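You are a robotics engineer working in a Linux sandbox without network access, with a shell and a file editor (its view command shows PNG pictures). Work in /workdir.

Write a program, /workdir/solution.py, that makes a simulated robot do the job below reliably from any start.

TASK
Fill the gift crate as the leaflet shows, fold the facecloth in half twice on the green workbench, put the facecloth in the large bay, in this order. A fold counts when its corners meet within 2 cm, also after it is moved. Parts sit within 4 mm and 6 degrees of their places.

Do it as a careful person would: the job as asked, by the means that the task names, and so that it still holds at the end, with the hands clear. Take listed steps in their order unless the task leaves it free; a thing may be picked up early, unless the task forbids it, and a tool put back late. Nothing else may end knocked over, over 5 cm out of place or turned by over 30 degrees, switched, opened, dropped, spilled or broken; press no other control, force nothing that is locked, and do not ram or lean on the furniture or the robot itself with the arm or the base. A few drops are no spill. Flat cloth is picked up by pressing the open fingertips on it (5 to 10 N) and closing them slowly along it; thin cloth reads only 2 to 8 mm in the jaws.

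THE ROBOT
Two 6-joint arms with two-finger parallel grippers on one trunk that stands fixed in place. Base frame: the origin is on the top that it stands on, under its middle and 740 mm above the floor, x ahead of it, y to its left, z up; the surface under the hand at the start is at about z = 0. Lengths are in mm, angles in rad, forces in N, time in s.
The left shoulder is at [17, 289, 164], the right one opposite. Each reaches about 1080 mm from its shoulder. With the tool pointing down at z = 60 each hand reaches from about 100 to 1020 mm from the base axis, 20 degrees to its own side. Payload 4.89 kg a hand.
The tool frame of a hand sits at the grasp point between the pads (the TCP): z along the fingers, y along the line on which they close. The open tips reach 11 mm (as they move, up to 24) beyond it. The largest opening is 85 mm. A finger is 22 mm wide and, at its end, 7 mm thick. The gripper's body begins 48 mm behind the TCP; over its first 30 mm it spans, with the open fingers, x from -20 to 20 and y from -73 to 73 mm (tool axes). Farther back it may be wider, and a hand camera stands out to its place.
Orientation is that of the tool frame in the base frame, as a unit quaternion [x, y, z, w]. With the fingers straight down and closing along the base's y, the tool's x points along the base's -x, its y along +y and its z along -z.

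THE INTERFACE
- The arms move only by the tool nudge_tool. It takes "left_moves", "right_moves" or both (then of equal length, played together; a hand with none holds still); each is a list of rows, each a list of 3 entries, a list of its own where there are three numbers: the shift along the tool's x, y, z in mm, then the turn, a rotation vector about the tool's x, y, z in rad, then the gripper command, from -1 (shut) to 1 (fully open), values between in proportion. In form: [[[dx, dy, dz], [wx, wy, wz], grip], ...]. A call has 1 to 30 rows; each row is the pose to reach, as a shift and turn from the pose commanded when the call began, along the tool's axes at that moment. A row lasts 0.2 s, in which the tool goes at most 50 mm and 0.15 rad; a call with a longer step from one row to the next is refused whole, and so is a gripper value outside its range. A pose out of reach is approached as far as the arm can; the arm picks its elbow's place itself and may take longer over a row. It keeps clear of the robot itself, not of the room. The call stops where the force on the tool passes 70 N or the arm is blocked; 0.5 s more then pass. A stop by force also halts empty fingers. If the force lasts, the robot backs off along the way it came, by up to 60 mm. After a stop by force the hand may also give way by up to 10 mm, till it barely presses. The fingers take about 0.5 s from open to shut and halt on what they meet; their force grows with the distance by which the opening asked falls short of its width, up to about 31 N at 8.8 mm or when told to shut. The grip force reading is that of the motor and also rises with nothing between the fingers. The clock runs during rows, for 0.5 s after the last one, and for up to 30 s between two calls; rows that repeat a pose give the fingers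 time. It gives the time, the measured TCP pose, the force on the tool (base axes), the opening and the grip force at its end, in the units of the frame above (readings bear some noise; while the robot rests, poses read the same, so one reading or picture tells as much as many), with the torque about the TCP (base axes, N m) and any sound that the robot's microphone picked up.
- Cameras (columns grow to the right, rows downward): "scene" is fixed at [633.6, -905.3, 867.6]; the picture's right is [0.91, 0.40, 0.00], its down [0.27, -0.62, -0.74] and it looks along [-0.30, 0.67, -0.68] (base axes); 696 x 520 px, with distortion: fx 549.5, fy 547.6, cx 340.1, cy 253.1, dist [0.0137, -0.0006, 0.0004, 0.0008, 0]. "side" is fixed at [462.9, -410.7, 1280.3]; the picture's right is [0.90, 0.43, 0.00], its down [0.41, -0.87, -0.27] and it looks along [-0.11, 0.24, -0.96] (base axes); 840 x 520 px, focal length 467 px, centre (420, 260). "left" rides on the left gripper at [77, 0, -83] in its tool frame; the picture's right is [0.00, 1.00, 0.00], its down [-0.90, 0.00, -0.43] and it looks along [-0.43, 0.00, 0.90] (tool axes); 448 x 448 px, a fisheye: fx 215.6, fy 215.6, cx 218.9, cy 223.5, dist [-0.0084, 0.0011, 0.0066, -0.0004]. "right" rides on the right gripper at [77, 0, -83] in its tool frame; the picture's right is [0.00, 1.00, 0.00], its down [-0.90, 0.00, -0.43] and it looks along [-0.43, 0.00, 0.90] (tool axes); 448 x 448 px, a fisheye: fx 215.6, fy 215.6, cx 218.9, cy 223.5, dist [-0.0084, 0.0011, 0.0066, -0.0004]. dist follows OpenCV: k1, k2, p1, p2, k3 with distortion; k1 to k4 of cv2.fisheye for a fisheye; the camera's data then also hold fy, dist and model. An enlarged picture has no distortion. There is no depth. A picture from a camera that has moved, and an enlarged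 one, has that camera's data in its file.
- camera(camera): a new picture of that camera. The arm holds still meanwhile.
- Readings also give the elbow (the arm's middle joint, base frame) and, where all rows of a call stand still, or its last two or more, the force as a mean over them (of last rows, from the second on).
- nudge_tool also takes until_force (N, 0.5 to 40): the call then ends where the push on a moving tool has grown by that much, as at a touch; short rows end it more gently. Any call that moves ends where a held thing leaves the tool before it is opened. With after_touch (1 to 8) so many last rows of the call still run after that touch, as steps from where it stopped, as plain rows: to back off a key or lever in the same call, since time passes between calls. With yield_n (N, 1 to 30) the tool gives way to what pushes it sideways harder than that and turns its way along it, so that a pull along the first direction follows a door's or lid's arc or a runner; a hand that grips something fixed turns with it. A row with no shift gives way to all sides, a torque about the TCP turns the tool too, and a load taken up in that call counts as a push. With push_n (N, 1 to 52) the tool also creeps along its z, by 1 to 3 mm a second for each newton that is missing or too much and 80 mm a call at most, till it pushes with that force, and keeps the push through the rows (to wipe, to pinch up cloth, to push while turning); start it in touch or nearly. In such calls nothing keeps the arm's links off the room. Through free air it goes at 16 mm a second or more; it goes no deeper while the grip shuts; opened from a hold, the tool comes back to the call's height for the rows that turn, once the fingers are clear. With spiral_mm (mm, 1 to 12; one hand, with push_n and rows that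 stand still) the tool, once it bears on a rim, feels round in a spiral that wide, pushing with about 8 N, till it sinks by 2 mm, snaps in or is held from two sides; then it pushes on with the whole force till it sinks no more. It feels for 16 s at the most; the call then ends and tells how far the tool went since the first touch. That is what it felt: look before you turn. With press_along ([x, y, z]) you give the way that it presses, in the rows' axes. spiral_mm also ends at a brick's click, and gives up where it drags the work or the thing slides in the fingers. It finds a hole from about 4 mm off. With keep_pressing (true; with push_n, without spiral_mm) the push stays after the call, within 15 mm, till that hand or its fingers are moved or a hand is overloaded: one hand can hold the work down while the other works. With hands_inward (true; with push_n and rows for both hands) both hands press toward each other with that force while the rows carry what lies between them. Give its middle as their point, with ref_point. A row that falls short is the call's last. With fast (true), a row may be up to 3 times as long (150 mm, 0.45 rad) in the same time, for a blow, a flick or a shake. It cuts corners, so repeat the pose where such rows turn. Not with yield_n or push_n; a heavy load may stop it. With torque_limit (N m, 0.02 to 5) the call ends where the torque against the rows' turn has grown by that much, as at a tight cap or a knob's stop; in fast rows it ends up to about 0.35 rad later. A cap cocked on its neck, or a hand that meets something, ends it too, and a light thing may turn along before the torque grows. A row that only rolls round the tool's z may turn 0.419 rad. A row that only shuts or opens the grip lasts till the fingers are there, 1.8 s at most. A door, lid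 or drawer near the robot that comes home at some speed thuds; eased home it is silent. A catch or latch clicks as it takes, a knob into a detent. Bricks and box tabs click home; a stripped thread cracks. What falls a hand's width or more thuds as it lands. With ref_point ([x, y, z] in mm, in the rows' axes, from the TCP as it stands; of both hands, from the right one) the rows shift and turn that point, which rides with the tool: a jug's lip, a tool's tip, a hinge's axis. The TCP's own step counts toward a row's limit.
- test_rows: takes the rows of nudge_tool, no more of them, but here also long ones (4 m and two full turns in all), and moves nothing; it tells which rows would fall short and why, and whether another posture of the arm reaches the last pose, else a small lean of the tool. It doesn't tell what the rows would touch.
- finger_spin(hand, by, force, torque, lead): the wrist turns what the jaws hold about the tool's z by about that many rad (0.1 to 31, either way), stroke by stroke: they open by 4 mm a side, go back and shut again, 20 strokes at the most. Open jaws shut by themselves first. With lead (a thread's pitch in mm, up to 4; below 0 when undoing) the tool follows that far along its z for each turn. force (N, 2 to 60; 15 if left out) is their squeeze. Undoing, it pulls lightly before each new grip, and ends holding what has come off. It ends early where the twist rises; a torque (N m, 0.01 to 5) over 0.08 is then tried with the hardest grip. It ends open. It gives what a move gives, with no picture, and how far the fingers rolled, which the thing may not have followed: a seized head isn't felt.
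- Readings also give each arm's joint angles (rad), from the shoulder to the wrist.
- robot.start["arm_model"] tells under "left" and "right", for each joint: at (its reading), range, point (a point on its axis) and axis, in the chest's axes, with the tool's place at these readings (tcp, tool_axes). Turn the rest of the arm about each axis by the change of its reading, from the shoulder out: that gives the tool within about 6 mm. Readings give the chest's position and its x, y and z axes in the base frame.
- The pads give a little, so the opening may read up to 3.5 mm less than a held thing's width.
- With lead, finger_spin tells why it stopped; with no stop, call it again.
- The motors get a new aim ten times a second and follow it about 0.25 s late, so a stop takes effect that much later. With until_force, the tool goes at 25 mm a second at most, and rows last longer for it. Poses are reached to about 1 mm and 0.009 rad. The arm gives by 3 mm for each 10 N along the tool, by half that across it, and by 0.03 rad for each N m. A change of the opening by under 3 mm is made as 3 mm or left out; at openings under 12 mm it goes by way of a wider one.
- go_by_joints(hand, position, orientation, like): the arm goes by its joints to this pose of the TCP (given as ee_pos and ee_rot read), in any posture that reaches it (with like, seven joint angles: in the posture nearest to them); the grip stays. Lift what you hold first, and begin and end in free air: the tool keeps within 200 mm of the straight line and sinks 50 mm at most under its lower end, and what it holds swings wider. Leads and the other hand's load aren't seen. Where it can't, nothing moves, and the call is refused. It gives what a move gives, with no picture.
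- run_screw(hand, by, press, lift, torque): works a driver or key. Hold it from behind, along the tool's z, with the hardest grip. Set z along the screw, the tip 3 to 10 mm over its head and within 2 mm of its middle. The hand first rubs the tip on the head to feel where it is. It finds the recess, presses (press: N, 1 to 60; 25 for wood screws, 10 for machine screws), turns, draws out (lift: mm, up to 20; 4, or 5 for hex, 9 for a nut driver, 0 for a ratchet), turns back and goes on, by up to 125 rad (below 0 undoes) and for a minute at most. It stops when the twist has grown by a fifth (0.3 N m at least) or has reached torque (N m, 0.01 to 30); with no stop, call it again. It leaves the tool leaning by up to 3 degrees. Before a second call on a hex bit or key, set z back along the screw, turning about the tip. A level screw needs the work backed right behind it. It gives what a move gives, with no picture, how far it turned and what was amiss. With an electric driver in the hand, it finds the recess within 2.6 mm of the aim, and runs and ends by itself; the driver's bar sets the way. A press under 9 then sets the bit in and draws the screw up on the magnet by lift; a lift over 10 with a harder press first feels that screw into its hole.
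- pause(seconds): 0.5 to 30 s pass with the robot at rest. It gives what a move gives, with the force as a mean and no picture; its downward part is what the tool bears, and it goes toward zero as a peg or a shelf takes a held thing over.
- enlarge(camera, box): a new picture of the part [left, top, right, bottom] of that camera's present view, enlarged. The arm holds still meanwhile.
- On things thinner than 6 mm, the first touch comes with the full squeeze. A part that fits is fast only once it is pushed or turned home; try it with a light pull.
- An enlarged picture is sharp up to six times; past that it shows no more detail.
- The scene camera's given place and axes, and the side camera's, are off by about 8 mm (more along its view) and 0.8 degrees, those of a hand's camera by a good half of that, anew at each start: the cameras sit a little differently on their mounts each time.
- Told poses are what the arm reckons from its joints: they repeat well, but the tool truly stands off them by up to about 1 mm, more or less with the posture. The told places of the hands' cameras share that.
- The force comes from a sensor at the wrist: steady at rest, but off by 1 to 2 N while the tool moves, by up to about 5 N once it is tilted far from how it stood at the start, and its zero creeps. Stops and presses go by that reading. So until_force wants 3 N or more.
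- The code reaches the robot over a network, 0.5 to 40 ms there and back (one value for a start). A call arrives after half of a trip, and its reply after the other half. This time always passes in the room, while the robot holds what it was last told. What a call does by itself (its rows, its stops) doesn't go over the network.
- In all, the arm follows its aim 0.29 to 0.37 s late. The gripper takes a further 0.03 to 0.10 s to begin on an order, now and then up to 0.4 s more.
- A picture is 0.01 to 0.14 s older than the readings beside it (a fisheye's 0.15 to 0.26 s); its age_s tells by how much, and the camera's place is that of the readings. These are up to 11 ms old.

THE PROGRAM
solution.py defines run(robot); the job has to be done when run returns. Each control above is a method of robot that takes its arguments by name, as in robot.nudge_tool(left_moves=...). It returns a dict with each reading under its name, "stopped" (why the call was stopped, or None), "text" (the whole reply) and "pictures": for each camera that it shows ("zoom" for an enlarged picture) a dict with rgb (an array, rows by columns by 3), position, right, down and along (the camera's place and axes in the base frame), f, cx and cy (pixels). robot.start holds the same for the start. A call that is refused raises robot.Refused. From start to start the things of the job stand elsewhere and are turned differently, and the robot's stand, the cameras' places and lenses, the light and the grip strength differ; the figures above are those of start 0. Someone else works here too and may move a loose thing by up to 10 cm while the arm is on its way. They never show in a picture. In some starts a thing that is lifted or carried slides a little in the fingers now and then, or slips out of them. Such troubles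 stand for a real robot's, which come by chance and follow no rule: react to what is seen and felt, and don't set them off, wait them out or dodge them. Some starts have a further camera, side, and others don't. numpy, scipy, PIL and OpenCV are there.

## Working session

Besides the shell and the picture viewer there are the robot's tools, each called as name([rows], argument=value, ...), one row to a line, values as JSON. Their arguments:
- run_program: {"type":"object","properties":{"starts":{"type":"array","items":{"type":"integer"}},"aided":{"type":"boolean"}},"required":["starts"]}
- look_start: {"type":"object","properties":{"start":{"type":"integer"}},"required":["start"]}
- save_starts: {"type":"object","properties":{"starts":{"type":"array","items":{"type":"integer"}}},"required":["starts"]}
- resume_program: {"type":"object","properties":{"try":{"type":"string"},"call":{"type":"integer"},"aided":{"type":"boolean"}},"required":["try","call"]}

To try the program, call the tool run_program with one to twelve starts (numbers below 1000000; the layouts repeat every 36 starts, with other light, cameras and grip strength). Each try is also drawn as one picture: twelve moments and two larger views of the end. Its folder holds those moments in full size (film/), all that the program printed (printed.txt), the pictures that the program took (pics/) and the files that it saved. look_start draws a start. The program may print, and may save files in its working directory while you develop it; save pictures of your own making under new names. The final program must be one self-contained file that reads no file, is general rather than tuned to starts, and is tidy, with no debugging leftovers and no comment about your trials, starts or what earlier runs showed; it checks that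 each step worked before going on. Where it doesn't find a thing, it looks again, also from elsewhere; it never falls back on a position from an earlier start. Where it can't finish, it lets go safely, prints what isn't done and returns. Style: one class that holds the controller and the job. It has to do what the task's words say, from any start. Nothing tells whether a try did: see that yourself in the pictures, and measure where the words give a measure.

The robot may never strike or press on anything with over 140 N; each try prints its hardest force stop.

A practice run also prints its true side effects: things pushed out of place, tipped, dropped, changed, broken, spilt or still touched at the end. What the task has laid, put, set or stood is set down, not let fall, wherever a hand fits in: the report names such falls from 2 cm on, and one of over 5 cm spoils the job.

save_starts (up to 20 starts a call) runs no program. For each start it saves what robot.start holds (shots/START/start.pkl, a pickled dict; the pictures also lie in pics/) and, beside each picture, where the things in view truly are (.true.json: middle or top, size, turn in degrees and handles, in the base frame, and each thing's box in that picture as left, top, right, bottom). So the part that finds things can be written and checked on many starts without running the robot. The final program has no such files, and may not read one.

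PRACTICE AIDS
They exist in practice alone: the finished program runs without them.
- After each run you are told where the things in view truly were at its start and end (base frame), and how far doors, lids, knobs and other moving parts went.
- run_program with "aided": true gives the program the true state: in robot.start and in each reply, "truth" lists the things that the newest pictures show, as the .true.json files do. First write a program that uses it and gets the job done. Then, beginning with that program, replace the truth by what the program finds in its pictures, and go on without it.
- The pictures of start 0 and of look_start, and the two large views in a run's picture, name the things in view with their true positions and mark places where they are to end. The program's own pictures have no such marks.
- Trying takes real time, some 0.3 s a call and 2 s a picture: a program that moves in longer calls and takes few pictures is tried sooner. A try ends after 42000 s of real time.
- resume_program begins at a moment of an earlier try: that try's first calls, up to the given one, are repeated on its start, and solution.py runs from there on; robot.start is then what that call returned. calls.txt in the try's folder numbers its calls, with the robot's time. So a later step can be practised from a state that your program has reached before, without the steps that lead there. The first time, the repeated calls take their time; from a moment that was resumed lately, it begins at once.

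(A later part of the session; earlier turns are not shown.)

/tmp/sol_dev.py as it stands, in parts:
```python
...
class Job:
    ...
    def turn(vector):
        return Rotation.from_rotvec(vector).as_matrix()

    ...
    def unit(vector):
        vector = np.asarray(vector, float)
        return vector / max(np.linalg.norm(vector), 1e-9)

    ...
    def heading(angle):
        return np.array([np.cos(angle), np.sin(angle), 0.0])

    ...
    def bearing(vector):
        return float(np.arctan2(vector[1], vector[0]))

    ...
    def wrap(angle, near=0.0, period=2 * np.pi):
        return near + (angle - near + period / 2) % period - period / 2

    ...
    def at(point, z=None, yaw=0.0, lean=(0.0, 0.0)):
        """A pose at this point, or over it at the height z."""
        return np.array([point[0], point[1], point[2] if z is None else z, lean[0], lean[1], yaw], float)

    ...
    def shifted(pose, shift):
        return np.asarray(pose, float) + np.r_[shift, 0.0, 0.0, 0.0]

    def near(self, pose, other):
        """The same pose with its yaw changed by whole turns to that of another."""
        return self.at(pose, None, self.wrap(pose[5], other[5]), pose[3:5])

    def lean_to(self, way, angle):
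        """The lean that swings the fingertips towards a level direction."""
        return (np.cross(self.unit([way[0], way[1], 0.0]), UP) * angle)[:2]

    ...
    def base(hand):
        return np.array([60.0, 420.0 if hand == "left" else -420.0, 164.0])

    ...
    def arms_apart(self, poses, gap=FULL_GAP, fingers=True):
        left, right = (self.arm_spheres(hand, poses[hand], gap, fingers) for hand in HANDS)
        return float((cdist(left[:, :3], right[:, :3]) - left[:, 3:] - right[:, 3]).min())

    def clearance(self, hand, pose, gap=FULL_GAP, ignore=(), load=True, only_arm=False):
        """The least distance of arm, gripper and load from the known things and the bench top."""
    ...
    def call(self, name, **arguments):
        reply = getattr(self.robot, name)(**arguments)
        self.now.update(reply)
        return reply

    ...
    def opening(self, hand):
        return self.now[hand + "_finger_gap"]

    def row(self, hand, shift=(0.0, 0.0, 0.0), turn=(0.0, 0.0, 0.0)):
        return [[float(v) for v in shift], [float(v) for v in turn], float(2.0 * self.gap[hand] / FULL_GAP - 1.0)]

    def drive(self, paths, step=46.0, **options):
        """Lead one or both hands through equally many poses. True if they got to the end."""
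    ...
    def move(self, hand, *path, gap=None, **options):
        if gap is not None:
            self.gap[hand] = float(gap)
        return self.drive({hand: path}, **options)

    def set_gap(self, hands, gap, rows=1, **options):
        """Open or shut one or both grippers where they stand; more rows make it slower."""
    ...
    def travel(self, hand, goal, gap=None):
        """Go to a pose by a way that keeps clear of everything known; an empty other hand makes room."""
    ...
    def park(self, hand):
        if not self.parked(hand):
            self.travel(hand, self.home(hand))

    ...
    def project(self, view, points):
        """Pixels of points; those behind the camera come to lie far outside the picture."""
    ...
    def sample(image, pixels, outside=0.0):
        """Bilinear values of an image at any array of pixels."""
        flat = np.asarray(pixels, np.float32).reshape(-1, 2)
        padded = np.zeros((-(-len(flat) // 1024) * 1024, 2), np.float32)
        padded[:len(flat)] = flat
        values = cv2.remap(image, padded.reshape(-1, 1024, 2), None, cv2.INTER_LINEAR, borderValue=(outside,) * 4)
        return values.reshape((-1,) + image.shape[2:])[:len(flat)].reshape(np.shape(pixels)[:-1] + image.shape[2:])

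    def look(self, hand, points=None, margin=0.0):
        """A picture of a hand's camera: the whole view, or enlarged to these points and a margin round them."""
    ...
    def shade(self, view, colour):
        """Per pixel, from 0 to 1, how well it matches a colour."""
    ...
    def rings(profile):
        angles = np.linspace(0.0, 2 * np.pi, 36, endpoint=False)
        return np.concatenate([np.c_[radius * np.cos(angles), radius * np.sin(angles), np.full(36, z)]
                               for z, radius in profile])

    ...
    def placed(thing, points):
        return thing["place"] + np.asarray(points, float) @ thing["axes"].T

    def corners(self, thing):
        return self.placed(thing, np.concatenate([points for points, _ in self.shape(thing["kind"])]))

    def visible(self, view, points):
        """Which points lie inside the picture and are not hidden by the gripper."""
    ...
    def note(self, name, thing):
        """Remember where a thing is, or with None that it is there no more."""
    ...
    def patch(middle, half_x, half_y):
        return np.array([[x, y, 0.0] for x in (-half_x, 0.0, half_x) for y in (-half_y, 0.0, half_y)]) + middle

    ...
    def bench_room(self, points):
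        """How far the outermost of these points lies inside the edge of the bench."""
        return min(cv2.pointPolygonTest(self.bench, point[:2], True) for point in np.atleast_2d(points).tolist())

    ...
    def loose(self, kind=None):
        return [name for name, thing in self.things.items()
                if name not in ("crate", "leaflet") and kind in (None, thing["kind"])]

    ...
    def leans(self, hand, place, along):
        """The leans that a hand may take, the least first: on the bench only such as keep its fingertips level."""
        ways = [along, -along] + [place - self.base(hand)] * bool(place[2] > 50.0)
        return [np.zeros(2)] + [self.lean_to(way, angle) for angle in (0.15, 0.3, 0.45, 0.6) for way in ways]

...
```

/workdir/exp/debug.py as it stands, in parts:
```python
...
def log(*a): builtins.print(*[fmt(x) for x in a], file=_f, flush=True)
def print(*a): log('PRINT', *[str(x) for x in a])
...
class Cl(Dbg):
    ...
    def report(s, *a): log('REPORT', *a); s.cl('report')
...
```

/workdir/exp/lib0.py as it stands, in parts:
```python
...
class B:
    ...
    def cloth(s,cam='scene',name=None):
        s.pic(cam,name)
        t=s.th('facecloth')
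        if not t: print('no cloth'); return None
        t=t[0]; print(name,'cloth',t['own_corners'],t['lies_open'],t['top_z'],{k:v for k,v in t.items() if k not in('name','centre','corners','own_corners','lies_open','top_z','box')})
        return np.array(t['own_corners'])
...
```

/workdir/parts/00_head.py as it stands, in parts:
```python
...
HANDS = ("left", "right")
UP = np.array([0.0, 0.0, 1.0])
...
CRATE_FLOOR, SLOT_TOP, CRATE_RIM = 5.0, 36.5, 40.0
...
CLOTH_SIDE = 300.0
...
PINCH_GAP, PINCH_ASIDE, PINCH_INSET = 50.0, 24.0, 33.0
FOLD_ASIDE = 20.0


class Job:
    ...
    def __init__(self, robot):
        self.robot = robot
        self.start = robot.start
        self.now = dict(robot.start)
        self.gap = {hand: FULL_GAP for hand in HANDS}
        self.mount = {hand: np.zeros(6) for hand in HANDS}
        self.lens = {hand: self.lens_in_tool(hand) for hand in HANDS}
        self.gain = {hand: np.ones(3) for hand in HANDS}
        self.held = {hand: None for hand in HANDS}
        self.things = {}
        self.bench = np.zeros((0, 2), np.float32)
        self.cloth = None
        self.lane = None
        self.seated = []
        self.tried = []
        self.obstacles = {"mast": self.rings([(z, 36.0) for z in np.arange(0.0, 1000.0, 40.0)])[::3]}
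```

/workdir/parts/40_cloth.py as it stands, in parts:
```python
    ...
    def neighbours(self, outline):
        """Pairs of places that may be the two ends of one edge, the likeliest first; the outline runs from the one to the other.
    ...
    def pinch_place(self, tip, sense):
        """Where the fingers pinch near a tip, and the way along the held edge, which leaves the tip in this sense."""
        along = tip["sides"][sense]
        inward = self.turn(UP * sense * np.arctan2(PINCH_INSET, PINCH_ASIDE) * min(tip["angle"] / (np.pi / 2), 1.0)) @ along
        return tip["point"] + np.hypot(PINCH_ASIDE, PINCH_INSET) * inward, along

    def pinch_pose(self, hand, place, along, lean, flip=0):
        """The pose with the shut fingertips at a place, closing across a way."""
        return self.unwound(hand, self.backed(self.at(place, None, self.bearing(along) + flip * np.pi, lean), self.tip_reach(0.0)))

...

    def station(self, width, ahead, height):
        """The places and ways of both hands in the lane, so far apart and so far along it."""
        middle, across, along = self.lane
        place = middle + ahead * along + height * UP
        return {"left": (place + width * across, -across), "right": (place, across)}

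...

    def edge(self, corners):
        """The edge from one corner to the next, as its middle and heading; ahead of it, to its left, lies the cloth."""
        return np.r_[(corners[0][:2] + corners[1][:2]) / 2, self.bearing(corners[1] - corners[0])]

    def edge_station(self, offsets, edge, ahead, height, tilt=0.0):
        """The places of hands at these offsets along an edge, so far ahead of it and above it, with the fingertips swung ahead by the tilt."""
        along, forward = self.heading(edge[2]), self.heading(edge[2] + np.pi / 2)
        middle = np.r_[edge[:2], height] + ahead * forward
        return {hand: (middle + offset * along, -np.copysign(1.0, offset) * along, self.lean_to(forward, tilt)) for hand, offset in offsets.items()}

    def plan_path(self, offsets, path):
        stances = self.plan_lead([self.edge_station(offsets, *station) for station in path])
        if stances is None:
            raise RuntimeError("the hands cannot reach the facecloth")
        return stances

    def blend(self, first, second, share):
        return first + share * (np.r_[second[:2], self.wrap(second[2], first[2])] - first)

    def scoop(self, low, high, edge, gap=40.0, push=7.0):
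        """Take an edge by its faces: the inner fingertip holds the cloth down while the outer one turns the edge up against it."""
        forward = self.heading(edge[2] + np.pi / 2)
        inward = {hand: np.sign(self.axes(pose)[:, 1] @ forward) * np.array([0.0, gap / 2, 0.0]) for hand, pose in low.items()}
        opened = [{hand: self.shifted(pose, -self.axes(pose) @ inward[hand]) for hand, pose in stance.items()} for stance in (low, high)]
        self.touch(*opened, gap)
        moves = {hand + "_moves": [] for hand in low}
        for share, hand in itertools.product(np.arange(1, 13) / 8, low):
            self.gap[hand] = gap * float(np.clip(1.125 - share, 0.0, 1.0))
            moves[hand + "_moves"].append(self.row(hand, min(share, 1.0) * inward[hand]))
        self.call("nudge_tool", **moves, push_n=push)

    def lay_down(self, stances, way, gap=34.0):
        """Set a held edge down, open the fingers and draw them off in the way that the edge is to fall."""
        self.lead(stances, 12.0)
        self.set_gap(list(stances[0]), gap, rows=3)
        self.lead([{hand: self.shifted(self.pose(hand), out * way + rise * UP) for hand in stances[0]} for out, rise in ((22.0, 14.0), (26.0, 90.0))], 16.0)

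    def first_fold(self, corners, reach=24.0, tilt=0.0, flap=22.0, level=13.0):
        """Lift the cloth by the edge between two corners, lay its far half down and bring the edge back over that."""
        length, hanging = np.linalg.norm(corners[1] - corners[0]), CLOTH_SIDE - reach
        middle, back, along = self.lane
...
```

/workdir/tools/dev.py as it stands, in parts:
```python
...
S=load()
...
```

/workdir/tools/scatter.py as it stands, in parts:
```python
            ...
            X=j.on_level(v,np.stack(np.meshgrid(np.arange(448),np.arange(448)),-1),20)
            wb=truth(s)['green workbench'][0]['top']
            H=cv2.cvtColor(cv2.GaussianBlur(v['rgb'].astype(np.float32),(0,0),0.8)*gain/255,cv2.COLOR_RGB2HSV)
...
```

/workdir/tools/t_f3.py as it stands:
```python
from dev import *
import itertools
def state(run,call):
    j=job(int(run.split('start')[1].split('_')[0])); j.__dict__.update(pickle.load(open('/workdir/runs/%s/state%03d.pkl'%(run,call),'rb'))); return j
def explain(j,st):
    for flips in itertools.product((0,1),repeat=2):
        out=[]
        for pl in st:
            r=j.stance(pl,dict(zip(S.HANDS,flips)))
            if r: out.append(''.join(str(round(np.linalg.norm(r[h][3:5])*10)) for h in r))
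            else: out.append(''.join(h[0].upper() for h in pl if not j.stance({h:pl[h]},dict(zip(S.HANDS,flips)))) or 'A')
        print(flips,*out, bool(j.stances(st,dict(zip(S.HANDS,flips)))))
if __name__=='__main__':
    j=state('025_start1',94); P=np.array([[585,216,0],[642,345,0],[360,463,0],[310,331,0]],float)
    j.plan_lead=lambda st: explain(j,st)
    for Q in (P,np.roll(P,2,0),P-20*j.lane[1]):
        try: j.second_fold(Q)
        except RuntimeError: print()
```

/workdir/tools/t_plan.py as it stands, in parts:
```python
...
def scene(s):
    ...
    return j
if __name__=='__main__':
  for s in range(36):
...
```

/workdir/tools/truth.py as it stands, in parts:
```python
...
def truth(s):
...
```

```bash
cd /workdir && cat > tools/off.py <<'E'
import sys,re,json,numpy as np
# off.py run [angle] : corner coordinates along/across a direction
run=sys.argv[1]; a=float(sys.argv[2]); al=np.array([np.cos(a),np.sin(a),0]); ac=np.array([-np.sin(a),np.cos(a),0])
for l in open('/workdir/runs/%s/log.txt'%run):
    if l.startswith('CLOTH'):
        K=np.array(json.loads(re.search(r'\[\[.*\]\]',l).group(0)),float)
        print(l.split(' v')[0][6:].ljust(10),' '.join('(%d,%d,%d)'%(k@al,k@ac,k[2]) for k in K))
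    elif 'lead' in l or 'RECT' in l: 
        P=re.findall(r'\[([-\d., ]+)\]',l)
        if 'lead' in l: print('     hands',' '.join('(%d,%d,%d) g%s'%(p[:3]@al,p[:3]@ac,p[2],g) for p,g in zip([np.array(json.loads('[%s]'%x)) for x in P[::2]],re.findall(r'\] ([\d.]+)(?: |$)',l))))
E
python3 tools/off.py 025_start1 -0.4 | tail -8; echo; python3 tools/off.py 026_start1 -0.4; echo; python3 tools/off.py 028_start1 -0.4
```

```text
     hands (176,510,112) g4.1 (419,503,111) g3.6
snap lead  (433,505,104) (450,427,3) (155,422,6) (157,509,89)
report     (433,505,104) (450,427,3) (155,422,6) (157,509,89)
     hands (181,437,36) g4.1 (424,441,36) g3.6
snap lead  (437,444,29) (450,426,3) (155,422,6) (163,443,13)
snap open  (441,429,26) (450,427,3) (155,422,5) (164,430,9)
     hands (181,411,126) g34.1 (424,415,125) g33.6
see        (449,425,12) (450,427,3) (155,422,6) (165,425,10)

see        (449,425,12) (450,427,3) (155,422,6) (165,425,10)
     hands (445,548,45) g40.3 (446,439,44) g39.6
     hands (360,551,109) g7.2 (361,442,107) g4.1
snap lead  (360,432,100) (362,427,86) (156,423,6) (167,425,10)
     hands (192,556,81) g6.7 (196,442,81) g4.1
snap lead  (196,432,74) (198,427,60) (156,423,5) (166,425,9)
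     hands (173,555,47) g6.7 (177,442,47) g4.1
snap lead  (177,432,40) (178,427,26) (156,423,6) (166,420,10)
snap open  (164,427,46) (178,429,26) (156,422,5) (166,420,9)
     hands (146,554,137) g34.1 (151,442,137) g34.3
see        (142,423,12) (175,427,23) (156,422,4) (166,420,9)

see        (142,423,12) (175,427,23) (156,422,4) (166,420,9)
     hands (287,501,42) g56.4
     hands (245,498,91) g7.9
snap lead  (147,420,11) (178,424,22) (164,419,4) (172,416,9)
     hands (571,166,158) g7.9
snap lead  (645,169,8) (646,173,38) (639,203,8) (638,196,13)
     hands (533,239,123) g7.9
snap lead  (640,187,12) (630,208,28) (636,213,8) (638,205,10)
     hands (514,277,81) g7.9
snap lead  (636,194,17) (624,220,31) (634,219,9) (635,210,12)
     hands (505,293,49) g7.9
snap lead  (630,200,18) (618,226,31) (630,225,9) (630,215,12)
snap open  (631,199,18) (619,227,31) (630,225,9) (630,215,12)
     hands (499,304,139) g43.9
see        (631,199,18) (619,227,31) (630,225,9) (630,215,12)
```

```bash
cd /workdir && cp parts/40_cloth.py /tmp/40_cloth_ctx6.py && python3 - <<'E'
src=open('parts/40_cloth.py').read()
head=src[:src.index('    def station(self, width, ahead, height):')]
new='''    def edge(self, corners):
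        """The edge from one corner to the next, as its middle and heading; ahead of it, to its left, lies the cloth."""
        return np.r_[(corners[0][:2] + corners[1][:2]) / 2, self.bearing(corners[1] - corners[0])]

    def by_edge(self, edge, along=0.0, ahead=0.0, height=0.0):
        return np.r_[edge[:2], height] + along * self.heading(edge[2]) + ahead * self.heading(edge[2] + np.pi / 2)

    def moved_edge(self, edge, along=0.0, ahead=0.0, turn=0.0):
        return np.r_[self.by_edge(edge, along, ahead)[:2], edge[2] + turn]

    def blend(self, first, second, share):
        return first + share * (np.r_[second[:2], self.wrap(second[2], first[2])] - first)

    def station(self, offsets, edge, ahead, height, tilt=0.0):
        """The places of hands at these offsets along an edge, so far ahead of it and above it, with the fingertips swung ahead by the tilt."""
        return {hand: (self.by_edge(edge, offset, ahead, height), -np.copysign(1.0, offset) * self.heading(edge[2]),
                       self.lean_to(self.heading(edge[2] + np.pi / 2), tilt)) for hand, offset in offsets.items()}

    def plan_lead(self, stations):
        """Stances for a row of stations, with the hands turned whichever way round leans them least; None if there are none."""
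        plans = [self.stances(stations, dict(zip(stations[0], flips))) for flips in itertools.product((0, 1), repeat=len(stations[0]))]
        return min(filter(None, plans), default=None,
                   key=lambda stances: sum(np.linalg.norm(pose[3:5]) for stance in stances for pose in stance.values()))

    def station_room(self, places):
        """The room of the right hand at a station, and of the left one beside it, with the lean that suits best."""
        rooms = []
        for lean in (0.0, 0.2, 0.45):
            poses = {hand: self.pinch_pose(hand, place, along, tilt + self.lean_to(along, lean * (hand == "right")))
                     for hand, (place, along, tilt) in places.items()}
            rooms.append(min(self.clearance(hand, pose, PINCH_GAP) for hand, pose in poses.items()) - 15.0 * lean)
            if len(poses) > 1:
                rooms[-1] = min(rooms[-1], self.arms_apart(poses, PINCH_GAP) - 25.0 - 15.0 * lean)
        return max(rooms)

    def lines(self, depth, margin, stations):
        """Lines on the left of the crate beside which cloth of this depth lies free, the handiest for these stations first."""
        others = np.r_[self.obstacles["crate"][::3], self.obstacles["leaflet"][:29], self.rings([(0.0, 110.0)]) + self.base("left")]
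        half, options = np.array([CLOTH_SIDE / 2, depth / 2]), []
        for x, angle in itertools.product(np.arange(380.0, 560.0, 20.0), (0.0, -0.2, -0.4, -0.6, -0.8)):
            axes, free = self.turn(UP * angle), []
            for y in np.arange(130.0, 340.0, 5.0):
                line = np.array([x, self.things["crate"]["place"][1] + y, angle])
                middle = self.by_edge(line, 0.0, depth / 2)
                room = min(self.bench_room(middle + self.patch(0.0, *half) @ axes.T), (np.abs((others - middle) @ axes)[:, :2] - half).max(axis=1).min())
                free += [(room, line)] * bool(room > margin)
            for room, line in free[:7:3]:
                rooms = [room - 10.0, 25.0] + [self.station_room(places) for places in stations(line)]
                options.append((min(rooms) - np.linalg.norm(line[:2] - self.base("right")[:2]) / 25.0, line))
        return [line for _, line in sorted(options, key=lambda option: -option[0])]

    def lane_station(self, lane, width, along, height):
        """Both hands across the lane, the right one near its edge."""
        return self.station({"left": width, "right": -0.0}, self.moved_edge(lane, along, PINCH_ASIDE, np.pi / 2), 0.0, height)

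    def choose_places(self):
        """Choose the lane in which the cloth is spread and the line along which it is folded."""
        width, half = CLOTH_SIDE - 2 * PINCH_ASIDE, CLOTH_SIDE / 2
        lanes = self.lines(CLOTH_SIDE, 10.0, lambda line: [self.lane_station(line, width, along, height) for along, height in (
            (-170.0, 240.0), (125.0, 0.0), (-125.0, 0.0), (-125.0, 90.0), (175.0, 290.0), (-175.0, 290.0))])
        strips = self.lines(half, 22.0, lambda line: [self.station({"right": -0.0}, self.moved_edge(line, along, FOLD_ASIDE + 8.0, np.pi / 2), 0.0, height, tilt)
                                                      for along, height, tilt in ((half - 30.0, 0.0, 0.12), (20.0 - half, 22.0, 0.0))])
        if not lanes or not strips:
            raise RuntimeError("there is no room on the bench to fold the facecloth")
        self.lane = lanes[0]
        self.strip = next((line for line in strips[:12] if self.plan_second_fold(
            [self.by_edge(line, along, ahead) for along, ahead in ((half, 5.0), (half, half), (-half, half), (-half, 5.0))])), strips[0])

    def lead(self, stances, step=22.0):
        paths = {hand: [self.pose(hand)] for hand in stances[0]}
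        for stance, (hand, path) in itertools.product(stances, paths.items()):
            path.append(self.near(stance[hand], path[-1]))
        if not self.drive({hand: path[1:] for hand, path in paths.items()}, step=step):
            raise RuntimeError(f"the arms were stopped: {self.now['stopped']}")

    def carry(self, stances, step=22.0):
        self.lead(stances, step)
        if any(self.opening(hand) < 1.0 for hand in stances[0]):
            raise RuntimeError("the fingers do not hold the facecloth")

    def touch(self, low):
        """Bring the open fingertips down on the cloth."""
        self.lead([{hand: self.shifted(pose, UP * 30.0) for hand, pose in low.items()}], 30.0)
        for hand, pose in low.items():
            self.move(hand, self.near(self.shifted(pose, -UP * 12.0), self.pose(hand)), step=4.0, until_force=4.0)

    def pinch(self, low, high, gap=PINCH_GAP):
        """Press the open fingertips on the cloth and shut them slowly."""
        for hand in high:
            self.travel(hand, high[hand], gap=gap)
        self.touch(low)
        self.set_gap(list(low), 0.0, rows=5, push_n=7.0)

    def release(self, hands, gap):
        self.set_gap(hands, gap + 8.0, rows=4)
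        self.lead([{hand: self.shifted(self.pose(hand), UP * rise) for hand in hands} for rise in (30.0, 110.0)], 25.0)

    def stand_by(self):
        """Take the right arm out of the view of the cloth."""
        self.park("right")

    def spread(self, outline):
        """Lift the cloth by what seems an edge, pull that straight, and draw the cloth down in the lane."""
        length, across = CLOTH_SIDE - PINCH_INSET - PINCH_GAP / 2, self.heading(self.lane[2] + np.pi / 2)
        path = [(CLOTH_SIDE / 2 + 25.0, length + 50.0), (CLOTH_SIDE / 2 + 20.0, length - 5.0), (-50.0, 30.0), (CLOTH_SIDE / 2 - length, 8.0)]
        for first, second in self.neighbours(outline)[:4]:
            places = (self.pinch_place(first, 1), self.pinch_place(second, -1))
            width = np.linalg.norm(places[0][0] - places[1][0])
            sense = 1 if (places[1][0] - places[0][0]) @ across > 0.0 else -1
            grips = dict(zip(HANDS[::-sense], places))
            start = [{hand: (grips[hand][0] + UP * height, grips[hand][1]) for hand in HANDS} for height in (0.0, 90.0)]
            stances = self.plan_lead(start + [self.lane_station(self.lane, width, -sense * along, height) for along, height in path])
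            if stances:
                break
        else:
            raise RuntimeError("the hands cannot both reach the facecloth")
        self.pinch(*stances[:2])
        self.carry(stances[1:2])
        self.carry(stances[2:3])
        pose = self.pose("left")
        self.move("left", self.shifted(pose, (380.0 - width) * across), step=5.0, until_force=4.0)
        wider = self.pose("left")[:3] - pose[:3] - 6.0 * across
        self.lead([dict(stance, left=self.shifted(stance["left"], wider)) for stance in stances[2:]])
        self.release(HANDS, PINCH_GAP)
        self.cloth = self.by_edge(self.lane, 0.0, CLOTH_SIDE / 2)

    def corner_near(self, view, guess, outward, level=4.0):
        """The outermost point of the cloth in a level direction, near a guess; None if no corner is seen there."""
        span = np.arange(-55.0, 56.0)
        points = guess + np.stack(np.broadcast_arrays(span[:, None], span[None, :], level), axis=-1)
        pink = ndimage.binary_opening(self.sample(self.shade(view, "pink"), self.project(view, points)) > 0.5, np.ones((3, 3)))
        if not 0.02 < pink.mean() < 0.75:
            return None
        corner = points[pink][np.argsort(points[pink] @ outward)[-8:]].mean(axis=0) * [1.0, 1.0, 0.0]
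        return corner if np.abs(corner - guess).max() < 50.0 and self.visible(view, corner + self.patch(0.0, 8.0, 8.0)).all() else None

    def see_ends(self, hands, corners, level=4.0):
        """The ends of an edge of the cloth, each as the nearest of these hands sees it near a guess."""
        edge, ends = self.edge(corners), []
        for corner, sign in zip(corners, (-1.0, 1.0)):
            hand = min(hands, key=lambda hand: np.linalg.norm((self.pose(hand)[:3] - corner)[:2]))
            ends.append(self.corner_near(self.look(hand, corner, 60.0), corner, self.by_edge(edge, sign, -1.0) - self.by_edge(edge), level))
        return ends

    def scoop(self, low, high, corners, gap, level=4.0):
        """Take an edge by its faces: the inner fingertip holds the cloth down while the outer one turns the edge up against it."""
        forward = self.heading(self.edge(corners)[2] + np.pi / 2)
        inward = {hand: np.sign(self.axes(pose)[:, 1] @ forward) * np.array([0.0, gap / 2, 0.0]) for hand, pose in low.items()}
        low, high = [{hand: self.shifted(pose, -self.axes(pose) @ inward[hand]) for hand, pose in stance.items()} for stance in (low, high)]
        for hand in high:
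            self.travel(hand, high[hand], gap=gap)
        ends = self.see_ends(low, corners[:2], level)
        self.report("scoop", corners[:2], ends)
        self.touch(low)
        moves = {hand + "_moves": [] for hand in low}
        for share, hand in itertools.product(np.arange(1, 13) / 8, low):
            self.gap[hand] = gap * float(np.clip(1.125 - share, 0.0, 1.0))
            moves[hand + "_moves"].append(self.row(hand, min(share, 1.0) * inward[hand]))
        self.call("nudge_tool", **moves, push_n=7.0)

    def lay_down(self, stances, way, gap=34.0):
        """Set a held edge down, open the fingers and draw them off in the way that the edge is to fall."""
        self.carry(stances, 12.0)
        self.set_gap(list(stances[0]), gap, rows=3)
        self.lead([{hand: self.shifted(self.pose(hand), out * way + rise * UP) for hand in stances[0]} for out, rise in ((22.0, 14.0), (26.0, 90.0))], 16.0)

    def plan_first_fold(self, corners):
        """Stances that take the cloth by the edge between two corners and hang it over the line for folding."""
        start, hem, hanging = self.edge(corners), self.strip, CLOTH_SIDE - P["reach1"]
        sense = 1.0 if np.cos(start[2] - hem[2] + np.pi / 4) > 0.0 else -1.0
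        start[2] += np.pi * (sense < 0.0)
        taken, taut = ({"left": -half, "right": half} for half in (np.linalg.norm(corners[1] - corners[0]) / 2 - FOLD_ASIDE, CLOTH_SIDE / 2 - FOLD_ASIDE - 2.0))
        path = [(start, sense * P["reach1"], 0.0), (start, sense * P["reach1"], 90.0), (self.blend(start, hem, 0.33), 10.0, 190.0), (self.blend(start, hem, 0.67), 0.0, 280.0)]
        down = [(-15.0, hanging + 55.0), (-20.0, hanging + 6.0), (80.0, hanging - 38.0), (130.0, hanging - 95.0), (135.0, hanging - 145.0), (100.0, 88.0),
                (P["flap1"] + 25.0, 53.0, 0.15), (P["flap1"], 13.0, 0.3)]
        return self.plan_lead([self.station(taken, *stop) for stop in path] + [self.station(taut, hem, *stop) for stop in down])

    def first_fold(self, corners, stances):
        """Lift the cloth by an edge, lay its far half down and bring the edge back over that."""
        self.scoop(*stances[:2], corners, 40.0)
        self.carry(stances[1:2])
        self.carry(stances[2:5])
        self.carry(stances[5:10], 16.0)
        planned = np.array([self.by_edge(self.strip, along) for along in (-CLOTH_SIDE / 2, CLOTH_SIDE / 2)])
        ends = self.see_ends(HANDS, planned)
        self.report("hem", planned, ends)
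        if any(end is None for end in ends):
            ends = planned
        hem, length = self.edge(ends), np.linalg.norm(ends[1] - ends[0])
        spare = np.clip(length + P["over"] - P["inset"] - CLOTH_SIDE + 4.0, -12.0, 2.0)
        shifts = {"left": -(P["over"] + P["inset"] + spare) / 2, "right": -(P["over"] + P["inset"] - spare) / 2}
        swing = self.wrap(hem[2] - self.strip[2])
        self.lay_down([{hand: self.at(self.by_edge(hem, shifts[hand]) + self.turn(UP * swing) @ (pose[:3] - self.by_edge(self.strip)), None, pose[5] + swing, pose[3:5])
                        for hand, pose in stance.items()} for stance in stances[10:]], self.heading(hem[2] - np.pi / 2))
        self.cloth = self.by_edge(hem, 0.0, CLOTH_SIDE / 4)

    def plan_second_fold(self, corners):
        """Stances that take the strip by the end between its first two corners and lead that in an arc onto the other end."""
        start, end, width = self.edge(corners), self.edge(corners[:1:-1]), np.linalg.norm(corners[1] - corners[0])
        end = self.moved_edge(end, (width - np.linalg.norm(corners[2] - corners[3])) / 2)
        length, reach, flap = np.linalg.norm(end[:2] - start[:2]), P["reach2"], P["flap2"]
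        for tilt in (P["tilt2"], 0.12):
            path = [(start, reach, 0.0, tilt), (start, reach, 70.0, tilt), (start, reach + 20.0, 45.0, tilt)]
            path += [(self.blend(start, end, ahead / length), 0.0, height) for ahead, height in ((95.0, 88.0), (155.0, 106.0), (215.0, 90.0))]
            path += [(end, -flap - 20.0, 58.0), (end, -flap, 24.0)]
            stances = self.plan_lead([self.station({"left": width / 2 - FOLD_ASIDE, "right": FOLD_ASIDE - width / 2}, *stop) for stop in path])
            if stances:
                return stances
        return None

    def second_fold(self, corners, stances):
        self.scoop(*stances[:2], corners, P["gap2"], 8.0)
        self.carry(stances[2:4], 16.0)
        self.carry(stances[4:7], 16.0)
        self.lay_down(stances[7:], self.unit(corners[3] - corners[0]))
        self.cloth = (3.0 * (corners[2] + corners[3]) + corners[0] + corners[1]) / 8

    def put_away(self, corners):
        """Lift the folded cloth by the creases between its first two corners and draw it down into the large bay."""
        crate, start, reach, tilt = self.things["crate"], self.edge(corners), P["reach3"], P["tilt3"]
        end = np.r_[self.placed(crate, [27.0, 80.0, 0.0])[:2], self.bearing(-crate["axes"][:, 0])]
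        hanging = CLOTH_SIDE / 2 - reach + CRATE_FLOOR
        path = [(start, reach, 0.0, tilt), (start, reach, 90.0, tilt), (start, reach + 10.0, 70.0, tilt), (start, reach + 40.0, hanging + 80.0),
                (self.blend(start, end, 0.5), 110.0, hanging + 110.0), (end, 165.0, hanging + 110.0), (end, 165.0, hanging + 14.0, tilt / 2), (end, 95.0, hanging - 18.0, tilt),
                (end, reach + 18.0, 62.0, tilt), (end, reach, CRATE_FLOOR + 23.0, tilt)]
        stances = self.plan_lead([self.station({"left": 0.0}, *stop) for stop in path])
        if stances is None:
            raise RuntimeError("the hand cannot take the facecloth to the crate")
        self.scoop(*stances[:2], corners, P["gap3"], 15.0)
        self.carry(stances[2:3], 16.0)
        self.carry(stances[3:6], 16.0)
        self.carry(stances[6:7], 12.0)
        self.carry(stances[7:9], 12.0)
        self.lay_down(stances[9:], crate["axes"][:, 1] * 0.5, 44.0)
        self.cloth = self.placed(crate, [27.0, 10.0, 0.0])
'''
open('parts/40_cloth.py','w').write(head+new)
h=open('parts/00_head.py').read()
h=h.replace("FOLD_ASIDE = 20.0\n","FOLD_ASIDE = 20.0\nP = dict(reach1=24.0, flap1=22.0, over=10.0, inset=12.0, reach2=34.0, tilt2=0.25, gap2=48.0, flap2=26.0, reach3=42.0, tilt3=0.4, gap3=62.0)\n").replace("        self.lane = None\n","        self.lane = self.strip = None\n")
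open('parts/00_head.py','w').write(h)
E
cat > tools/t_lane.py <<'E'
from t_plan import *
def cloth_scene(s):
    j=scene(s)
    if 'leaflet' not in j.things: return None
    for n in j.loose(): j.note(n,None)
    j.seated=list(S.STEPS); j.note('crate',j.things['crate'])
    wb=truth(s)['green workbench'][0]['top']; j.bench=cv2.convexHull(j.patch(np.array(wb),395,595)[:,:2].astype(np.float32))[:,0]
    return j
def rect(j,line,d,a=0): return np.array([j.by_edge(line,x,y) for x,y in ((-150,a),(150,a),(150,d),(-150,d))])
if __name__=='__main__':
  for s in map(int,sys.argv[1:]):
    j=cloth_scene(s)
    if j is None: continue
    t0=time.time(); j.choose_places(); t1=time.time()-t0; out=[]
    for sense in (1,-1):
        path=[(117,0),(117,90),(175,292),(170,237),(-50,30),(-92,8)]
        out.append(int(bool(j.plan_lead([j.lane_station(j.lane,252,-sense*a,h) for a,h in path]))))
    F=rect(j,j.lane,300); f1=[int(bool(j.plan_first_fold(np.roll(F,-k,0)))) for k in (0,1,3)]
    f2=[j.plan_second_fold(np.roll(rect(j,j.strip,141+a,a),-1,0)) for a in (-12,0,12,24)]
    print(s,j.lane.round(1),j.strip.round(1),'spread',out,'f1',f1,'f2',[x and round(np.linalg.norm(x[0]['right'][3:5]),2) for x in f2],'%.0f'%t1,flush=True)
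E
cd tools; (python3 t_lane.py $(seq 0 17) > /tmp/a.txt 2>&1 &); python3 t_lane.py $(seq 18 35) > /tmp/b.txt 2>&1; sleep 20; cat /tmp/a.txt /tmp/b.txt | sed 's/  */ /g; s/np.float64//g'
```

```text
0 [460. 115. 0.] [400. 210. -0.6] spread [1, 1] f1 [0, 1, 1] f2 [(0.29), (0.29), (0.29), (0.29)] 8
1 [440. 241. -0.4] [420. 301. -0.8] spread [1, 1] f1 [1, 1, 1] f2 [None, (0.29), (0.29), (0.39)] 6
2 [420. 179. -0.4] [400. 244. -0.8] spread [1, 1] f1 [0, 0, 0] f2 [(0.12), (0.25), (0.12), (0.12)] 11
3 [380. 181. -0.8] [380. 171. -0.6] spread [1, 1] f1 [1, 1, 1] f2 [(0.25), (0.25), (0.29), (0.25)] 7
4 [460. 273. -0.4] [440. 318. -0.6] spread [1, 1] f1 [1, 1, 1] f2 [None, None, (0.39), None] 6
8 [440. 164. -0.2] [420. 164. -0.2] spread [1, 1] f1 [0, 0, 0] f2 [(0.29), (0.29), (0.25), (0.29)] 8
9 [460. 197. -0.2] [400. 207. -0.2] spread [1, 1] f1 [0, 0, 0] f2 [(0.29), (0.29), (0.25), (0.29)] 6
10 [420. 241. -0.6] [400. 281. -0.8] spread [1, 0] f1 [1, 1, 1] f2 [None, None, None, None] 7
11 [400. 117. -0.2] [400. 112. -0.2] spread [1, 1] f1 [0, 0, 0] f2 [(0.25), (0.25), (0.25), (0.25)] 6
12 [420. 168. -0.2] [400. 198. -0.4] spread [1, 1] f1 [1, 1, 1] f2 [(0.25), (0.25), (0.25), (0.25)] 9
14 [420. 164. -0.2] [380. 189. -0.4] spread [1, 1] f1 [1, 1, 1] f2 [None, None, None, None] 9
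15 [460. 221. -0.2] [420. 216. 0.] spread [1, 1] f1 [1, 1, 1] f2 [(0.25), (0.25), (0.29), (0.29)] 8
16 [460. 178. -0.2] [420. 223. -0.4] spread [1, 1] f1 [1, 1, 1] f2 [(0.25), (0.25), (0.25), (0.25)] 8
17 [420. 93. -0.4] [420. 93. -0.4] spread [1, 1] f1 [1, 1, 1] f2 [(0.25), (0.25), (0.25), (0.25)] 8
18 [480. 217. -0.2] [440. 212. -0.2] spread [1, 1] f1 [0, 0, 0] f2 [(0.29), (0.29), (0.25), (0.29)] 7
19 [480. 208. -0.2] [460. 213. -0.2] spread [1, 1] f1 [1, 1, 1] f2 [(0.29), (0.29), (0.25), (0.29)] 7
22 [400. 200. -0.6] [400. 185. -0.4] spread [1, 1] f1 [1, 1, 1] f2 [(0.25), (0.25), (0.25), (0.25)] 11
23 [460. 225. -0.2] [420. 260. -0.4] spread [1, 1] f1 [0, 0, 0] f2 [(0.12), (0.29), (0.39), (0.39)] 31
24 [480. 160. 0.] [400. 195. -0.2] spread [1, 1] f1 [0, 0, 0] f2 [(0.29), (0.29), (0.25), (0.29)] 8
25 [420. 156. -0.2] [380. 191. -0.4] spread [1, 1] f1 [1, 1, 1] f2 [(0.25), None, None, None] 6
26 [400. 165. -0.6] [380. 180. -0.6] spread [1, 1] f1 [1, 1, 1] f2 [(0.25), (0.25), (0.29), (0.29)] 8
28 [460. 220. -0.4] [440. 290. -0.8] spread [1, 1] f1 [1, 1, 1] f2 [(0.29), (0.29), (0.29), (0.29)] 7
29 [440. 112. -0.2] [420. 112. -0.2] spread [1, 1] f1 [0, 0, 0] f2 [(0.25), (0.25), (0.25), (0.25)] 9
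30 [400. 120. -0.4] [380. 135. -0.4] spread [1, 1] f1 [1, 1, 1] f2 [(0.25), (0.25), (0.25), (0.25)] 6
31 [440. 226. -0.4] [420. 291. -0.8] spread [1, 1] f1 [1, 1, 1] f2 [None, (0.25), (0.25), (0.19)] 7
33 [440. 120. -0.2] [420. 120. -0.2] spread [1, 1] f1 [0, 0, 0] f2 [(0.25), (0.25), (0.25), (0.25)] 8
34 [480. 184. -0.2] [460. 184. -0.2] spread [1, 1] f1 [0, 0, 0] f2 [(0.29), (0.29), (0.25), (0.29)] 8
35 [460. 201. -0.2] [420. 196. -0.2] spread [1, 1] f1 [0, 0, 0] f2 [(0.29), (0.29), (0.25), (0.29)] 8
```

```bash
cd /workdir/tools && cat > t_f6.py <<'E'
from t_lane import *
from t_f3 import explain
def why(j,hand,pl):
    out=[]
    place,along,tilt=pl
    for flip in (0,1):
      best=(-1e9,)
      for lean in j.leans(hand,place,along):
        p=j.pinch_pose(hand,place,along,lean+tilt,flip); c=j.clearance(hand,p,50)
        if c>best[0]: best=(c,p,lean)
      c,p,lean=best
      out.append('%d:%s'%(c,[n if isinstance(n,str) else n[0] for n in j.obstacles if j.clearance(hand,p,50,(n,))>c+0.5]))
    return out
for s in map(int,sys.argv[2:]):
    j=cloth_scene(s); j.choose_places(); print(s,j.strip,j.things['crate']['place'],j.things['leaflet']['place'])
    def ex(st):
        explain(j,st)
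        for i,pl in enumerate(st):
            for h in pl:
                if not all(j.stance({h:pl[h]},{h:f}) for f in (0,1)): print('  ',i,h,why(j,h,pl[h]))
    j.plan_lead=ex
    if sys.argv[1]=='1': j.plan_first_fold(np.roll(rect(j,j.lane,300),-1,0))
    else: j.plan_second_fold(np.roll(rect(j,j.strip,141),-1,0))
E
python3 t_f6.py 1 8 18 2; python3 t_f6.py 2 14 10 4
```

```text
8 [420.  164.   -0.2] [563. -36.   0.] [ 212. -115.    0.]
(0, 0) 00 00 00 00 00 00 00 02 00 00 22 R False
(0, 1) 00 00 00 00 00 00 00 02 00 00 22 R False
(1, 0) 00 00 00 00 00 00 00 02 00 00 22 R False
(1, 1) 00 00 00 00 00 00 00 02 00 00 22 R False
   11 right ["4:['crate']", "4:['crate']"]
18 [440.  212.   -0.2] [561.   7.   0.] [236. -32.   0.]
(0, 0) 00 00 00 00 00 00 01 03 01 00 22 R False
(0, 1) 00 00 00 00 00 00 01 03 01 00 22 R False
(1, 0) 00 00 00 00 40 40 01 03 01 00 L R False
(1, 1) 00 00 00 00 40 40 01 03 01 00 L R False
   10 left ["62:['leaflet']", '-1000:[]']
   11 right ["3:['crate']", "3:['crate']"]
2 [400.  244.   -0.8] [516. -31.   0.] [189. -76.   0.]
(0, 0) 00 00 00 00 00 00 00 02 02 02 22 A False
(0, 1) 00 00 00 00 00 00 00 02 02 02 22 A False
(1, 0) 00 00 00 00 00 00 00 02 02 02 22 A False
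(1, 1) 00 00 00 00 00 00 00 02 02 02 22 A False
14 [380.  189.   -0.4] [510. -41.   0.] [190. -69.   0.]
(0, 0) 32 13 32 02 02 22 22 A False
(0, 1) 44 43 44 33 33 33 33 R False
(1, 0) 44 43 44 33 33 33 33 A False
(1, 1) A 66 66 46 56 56 A R False
   7 right ["24:['mast']", '-1000:[]']
(0, 0) 21 02 21 02 02 22 22 A False
(0, 1) 33 33 33 33 33 33 33 R False
(1, 0) 33 33 33 33 33 33 33 A False
(1, 1) 65 56 56 46 56 56 A R False
   7 right ["24:['mast']", '-1000:[]']
10 [400.  281.   -0.8] [568.  -4.   0.] [227. -20.   0.]
(0, 0) 33 33 33 03 23 23 42 A False
(0, 1) R R R R 33 33 42 A False
(1, 0) 53 44 44 33 33 33 42 A False
(1, 1) R R R R 64 A A A False
   0 right ["6:['blue']", '-1000:[]']
   1 right ["40:['leaflet']", '-1000:[]']
   2 right ['35:[]', '-1000:[]']
   3 right ["48:['leaflet']", '-1000:[]']
(0, 0) 13 22 13 03 23 23 42 A False
(0, 1) R R R R 33 33 42 A False
(1, 0) 33 33 33 33 33 33 42 A False
(1, 1) R R R R 64 A A A False
   0 right ["18:['leaflet']", '-1000:[]']
   1 right ["46:['leaflet']", '-1000:[]']
   2 right ['42:[]', '-1000:[]']
   3 right ["48:['leaflet']", '-1000:[]']
4 [440.  318.   -0.6] [554.  58.   0.] [235.  39.   0.]
(0, 0) 33 14 33 03 23 23 23 A False
(0, 1) 44 44 44 R R R R R False
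(1, 0) 44 44 44 33 33 33 33 A False
(1, 1) A 66 66 R R R R R False
   3 right ["71:['leaflet']", '-1000:[]']
   4 right ["65:['mast']", '-1000:[]']
   5 right ["41:['mast']", '-1000:[]']
   6 right ["26:['mast']", '-1000:[]']
   7 right ["17:['mast']", '-1000:[]']
(0, 0) 22 22 22 03 23 23 23 A False
(0, 1) 33 33 33 R R R R R False
(1, 0) 52 33 33 33 33 33 33 A False
(1, 1) 65 56 56 R R R R R False
   3 right ["71:['leaflet']", '-1000:[]']
   4 right ["65:['mast']", '-1000:[]']
   5 right ["41:['mast']", '-1000:[]']
   6 right ["26:['mast']", '-1000:[]']
   7 right ["17:['mast']", '-1000:[]']
```

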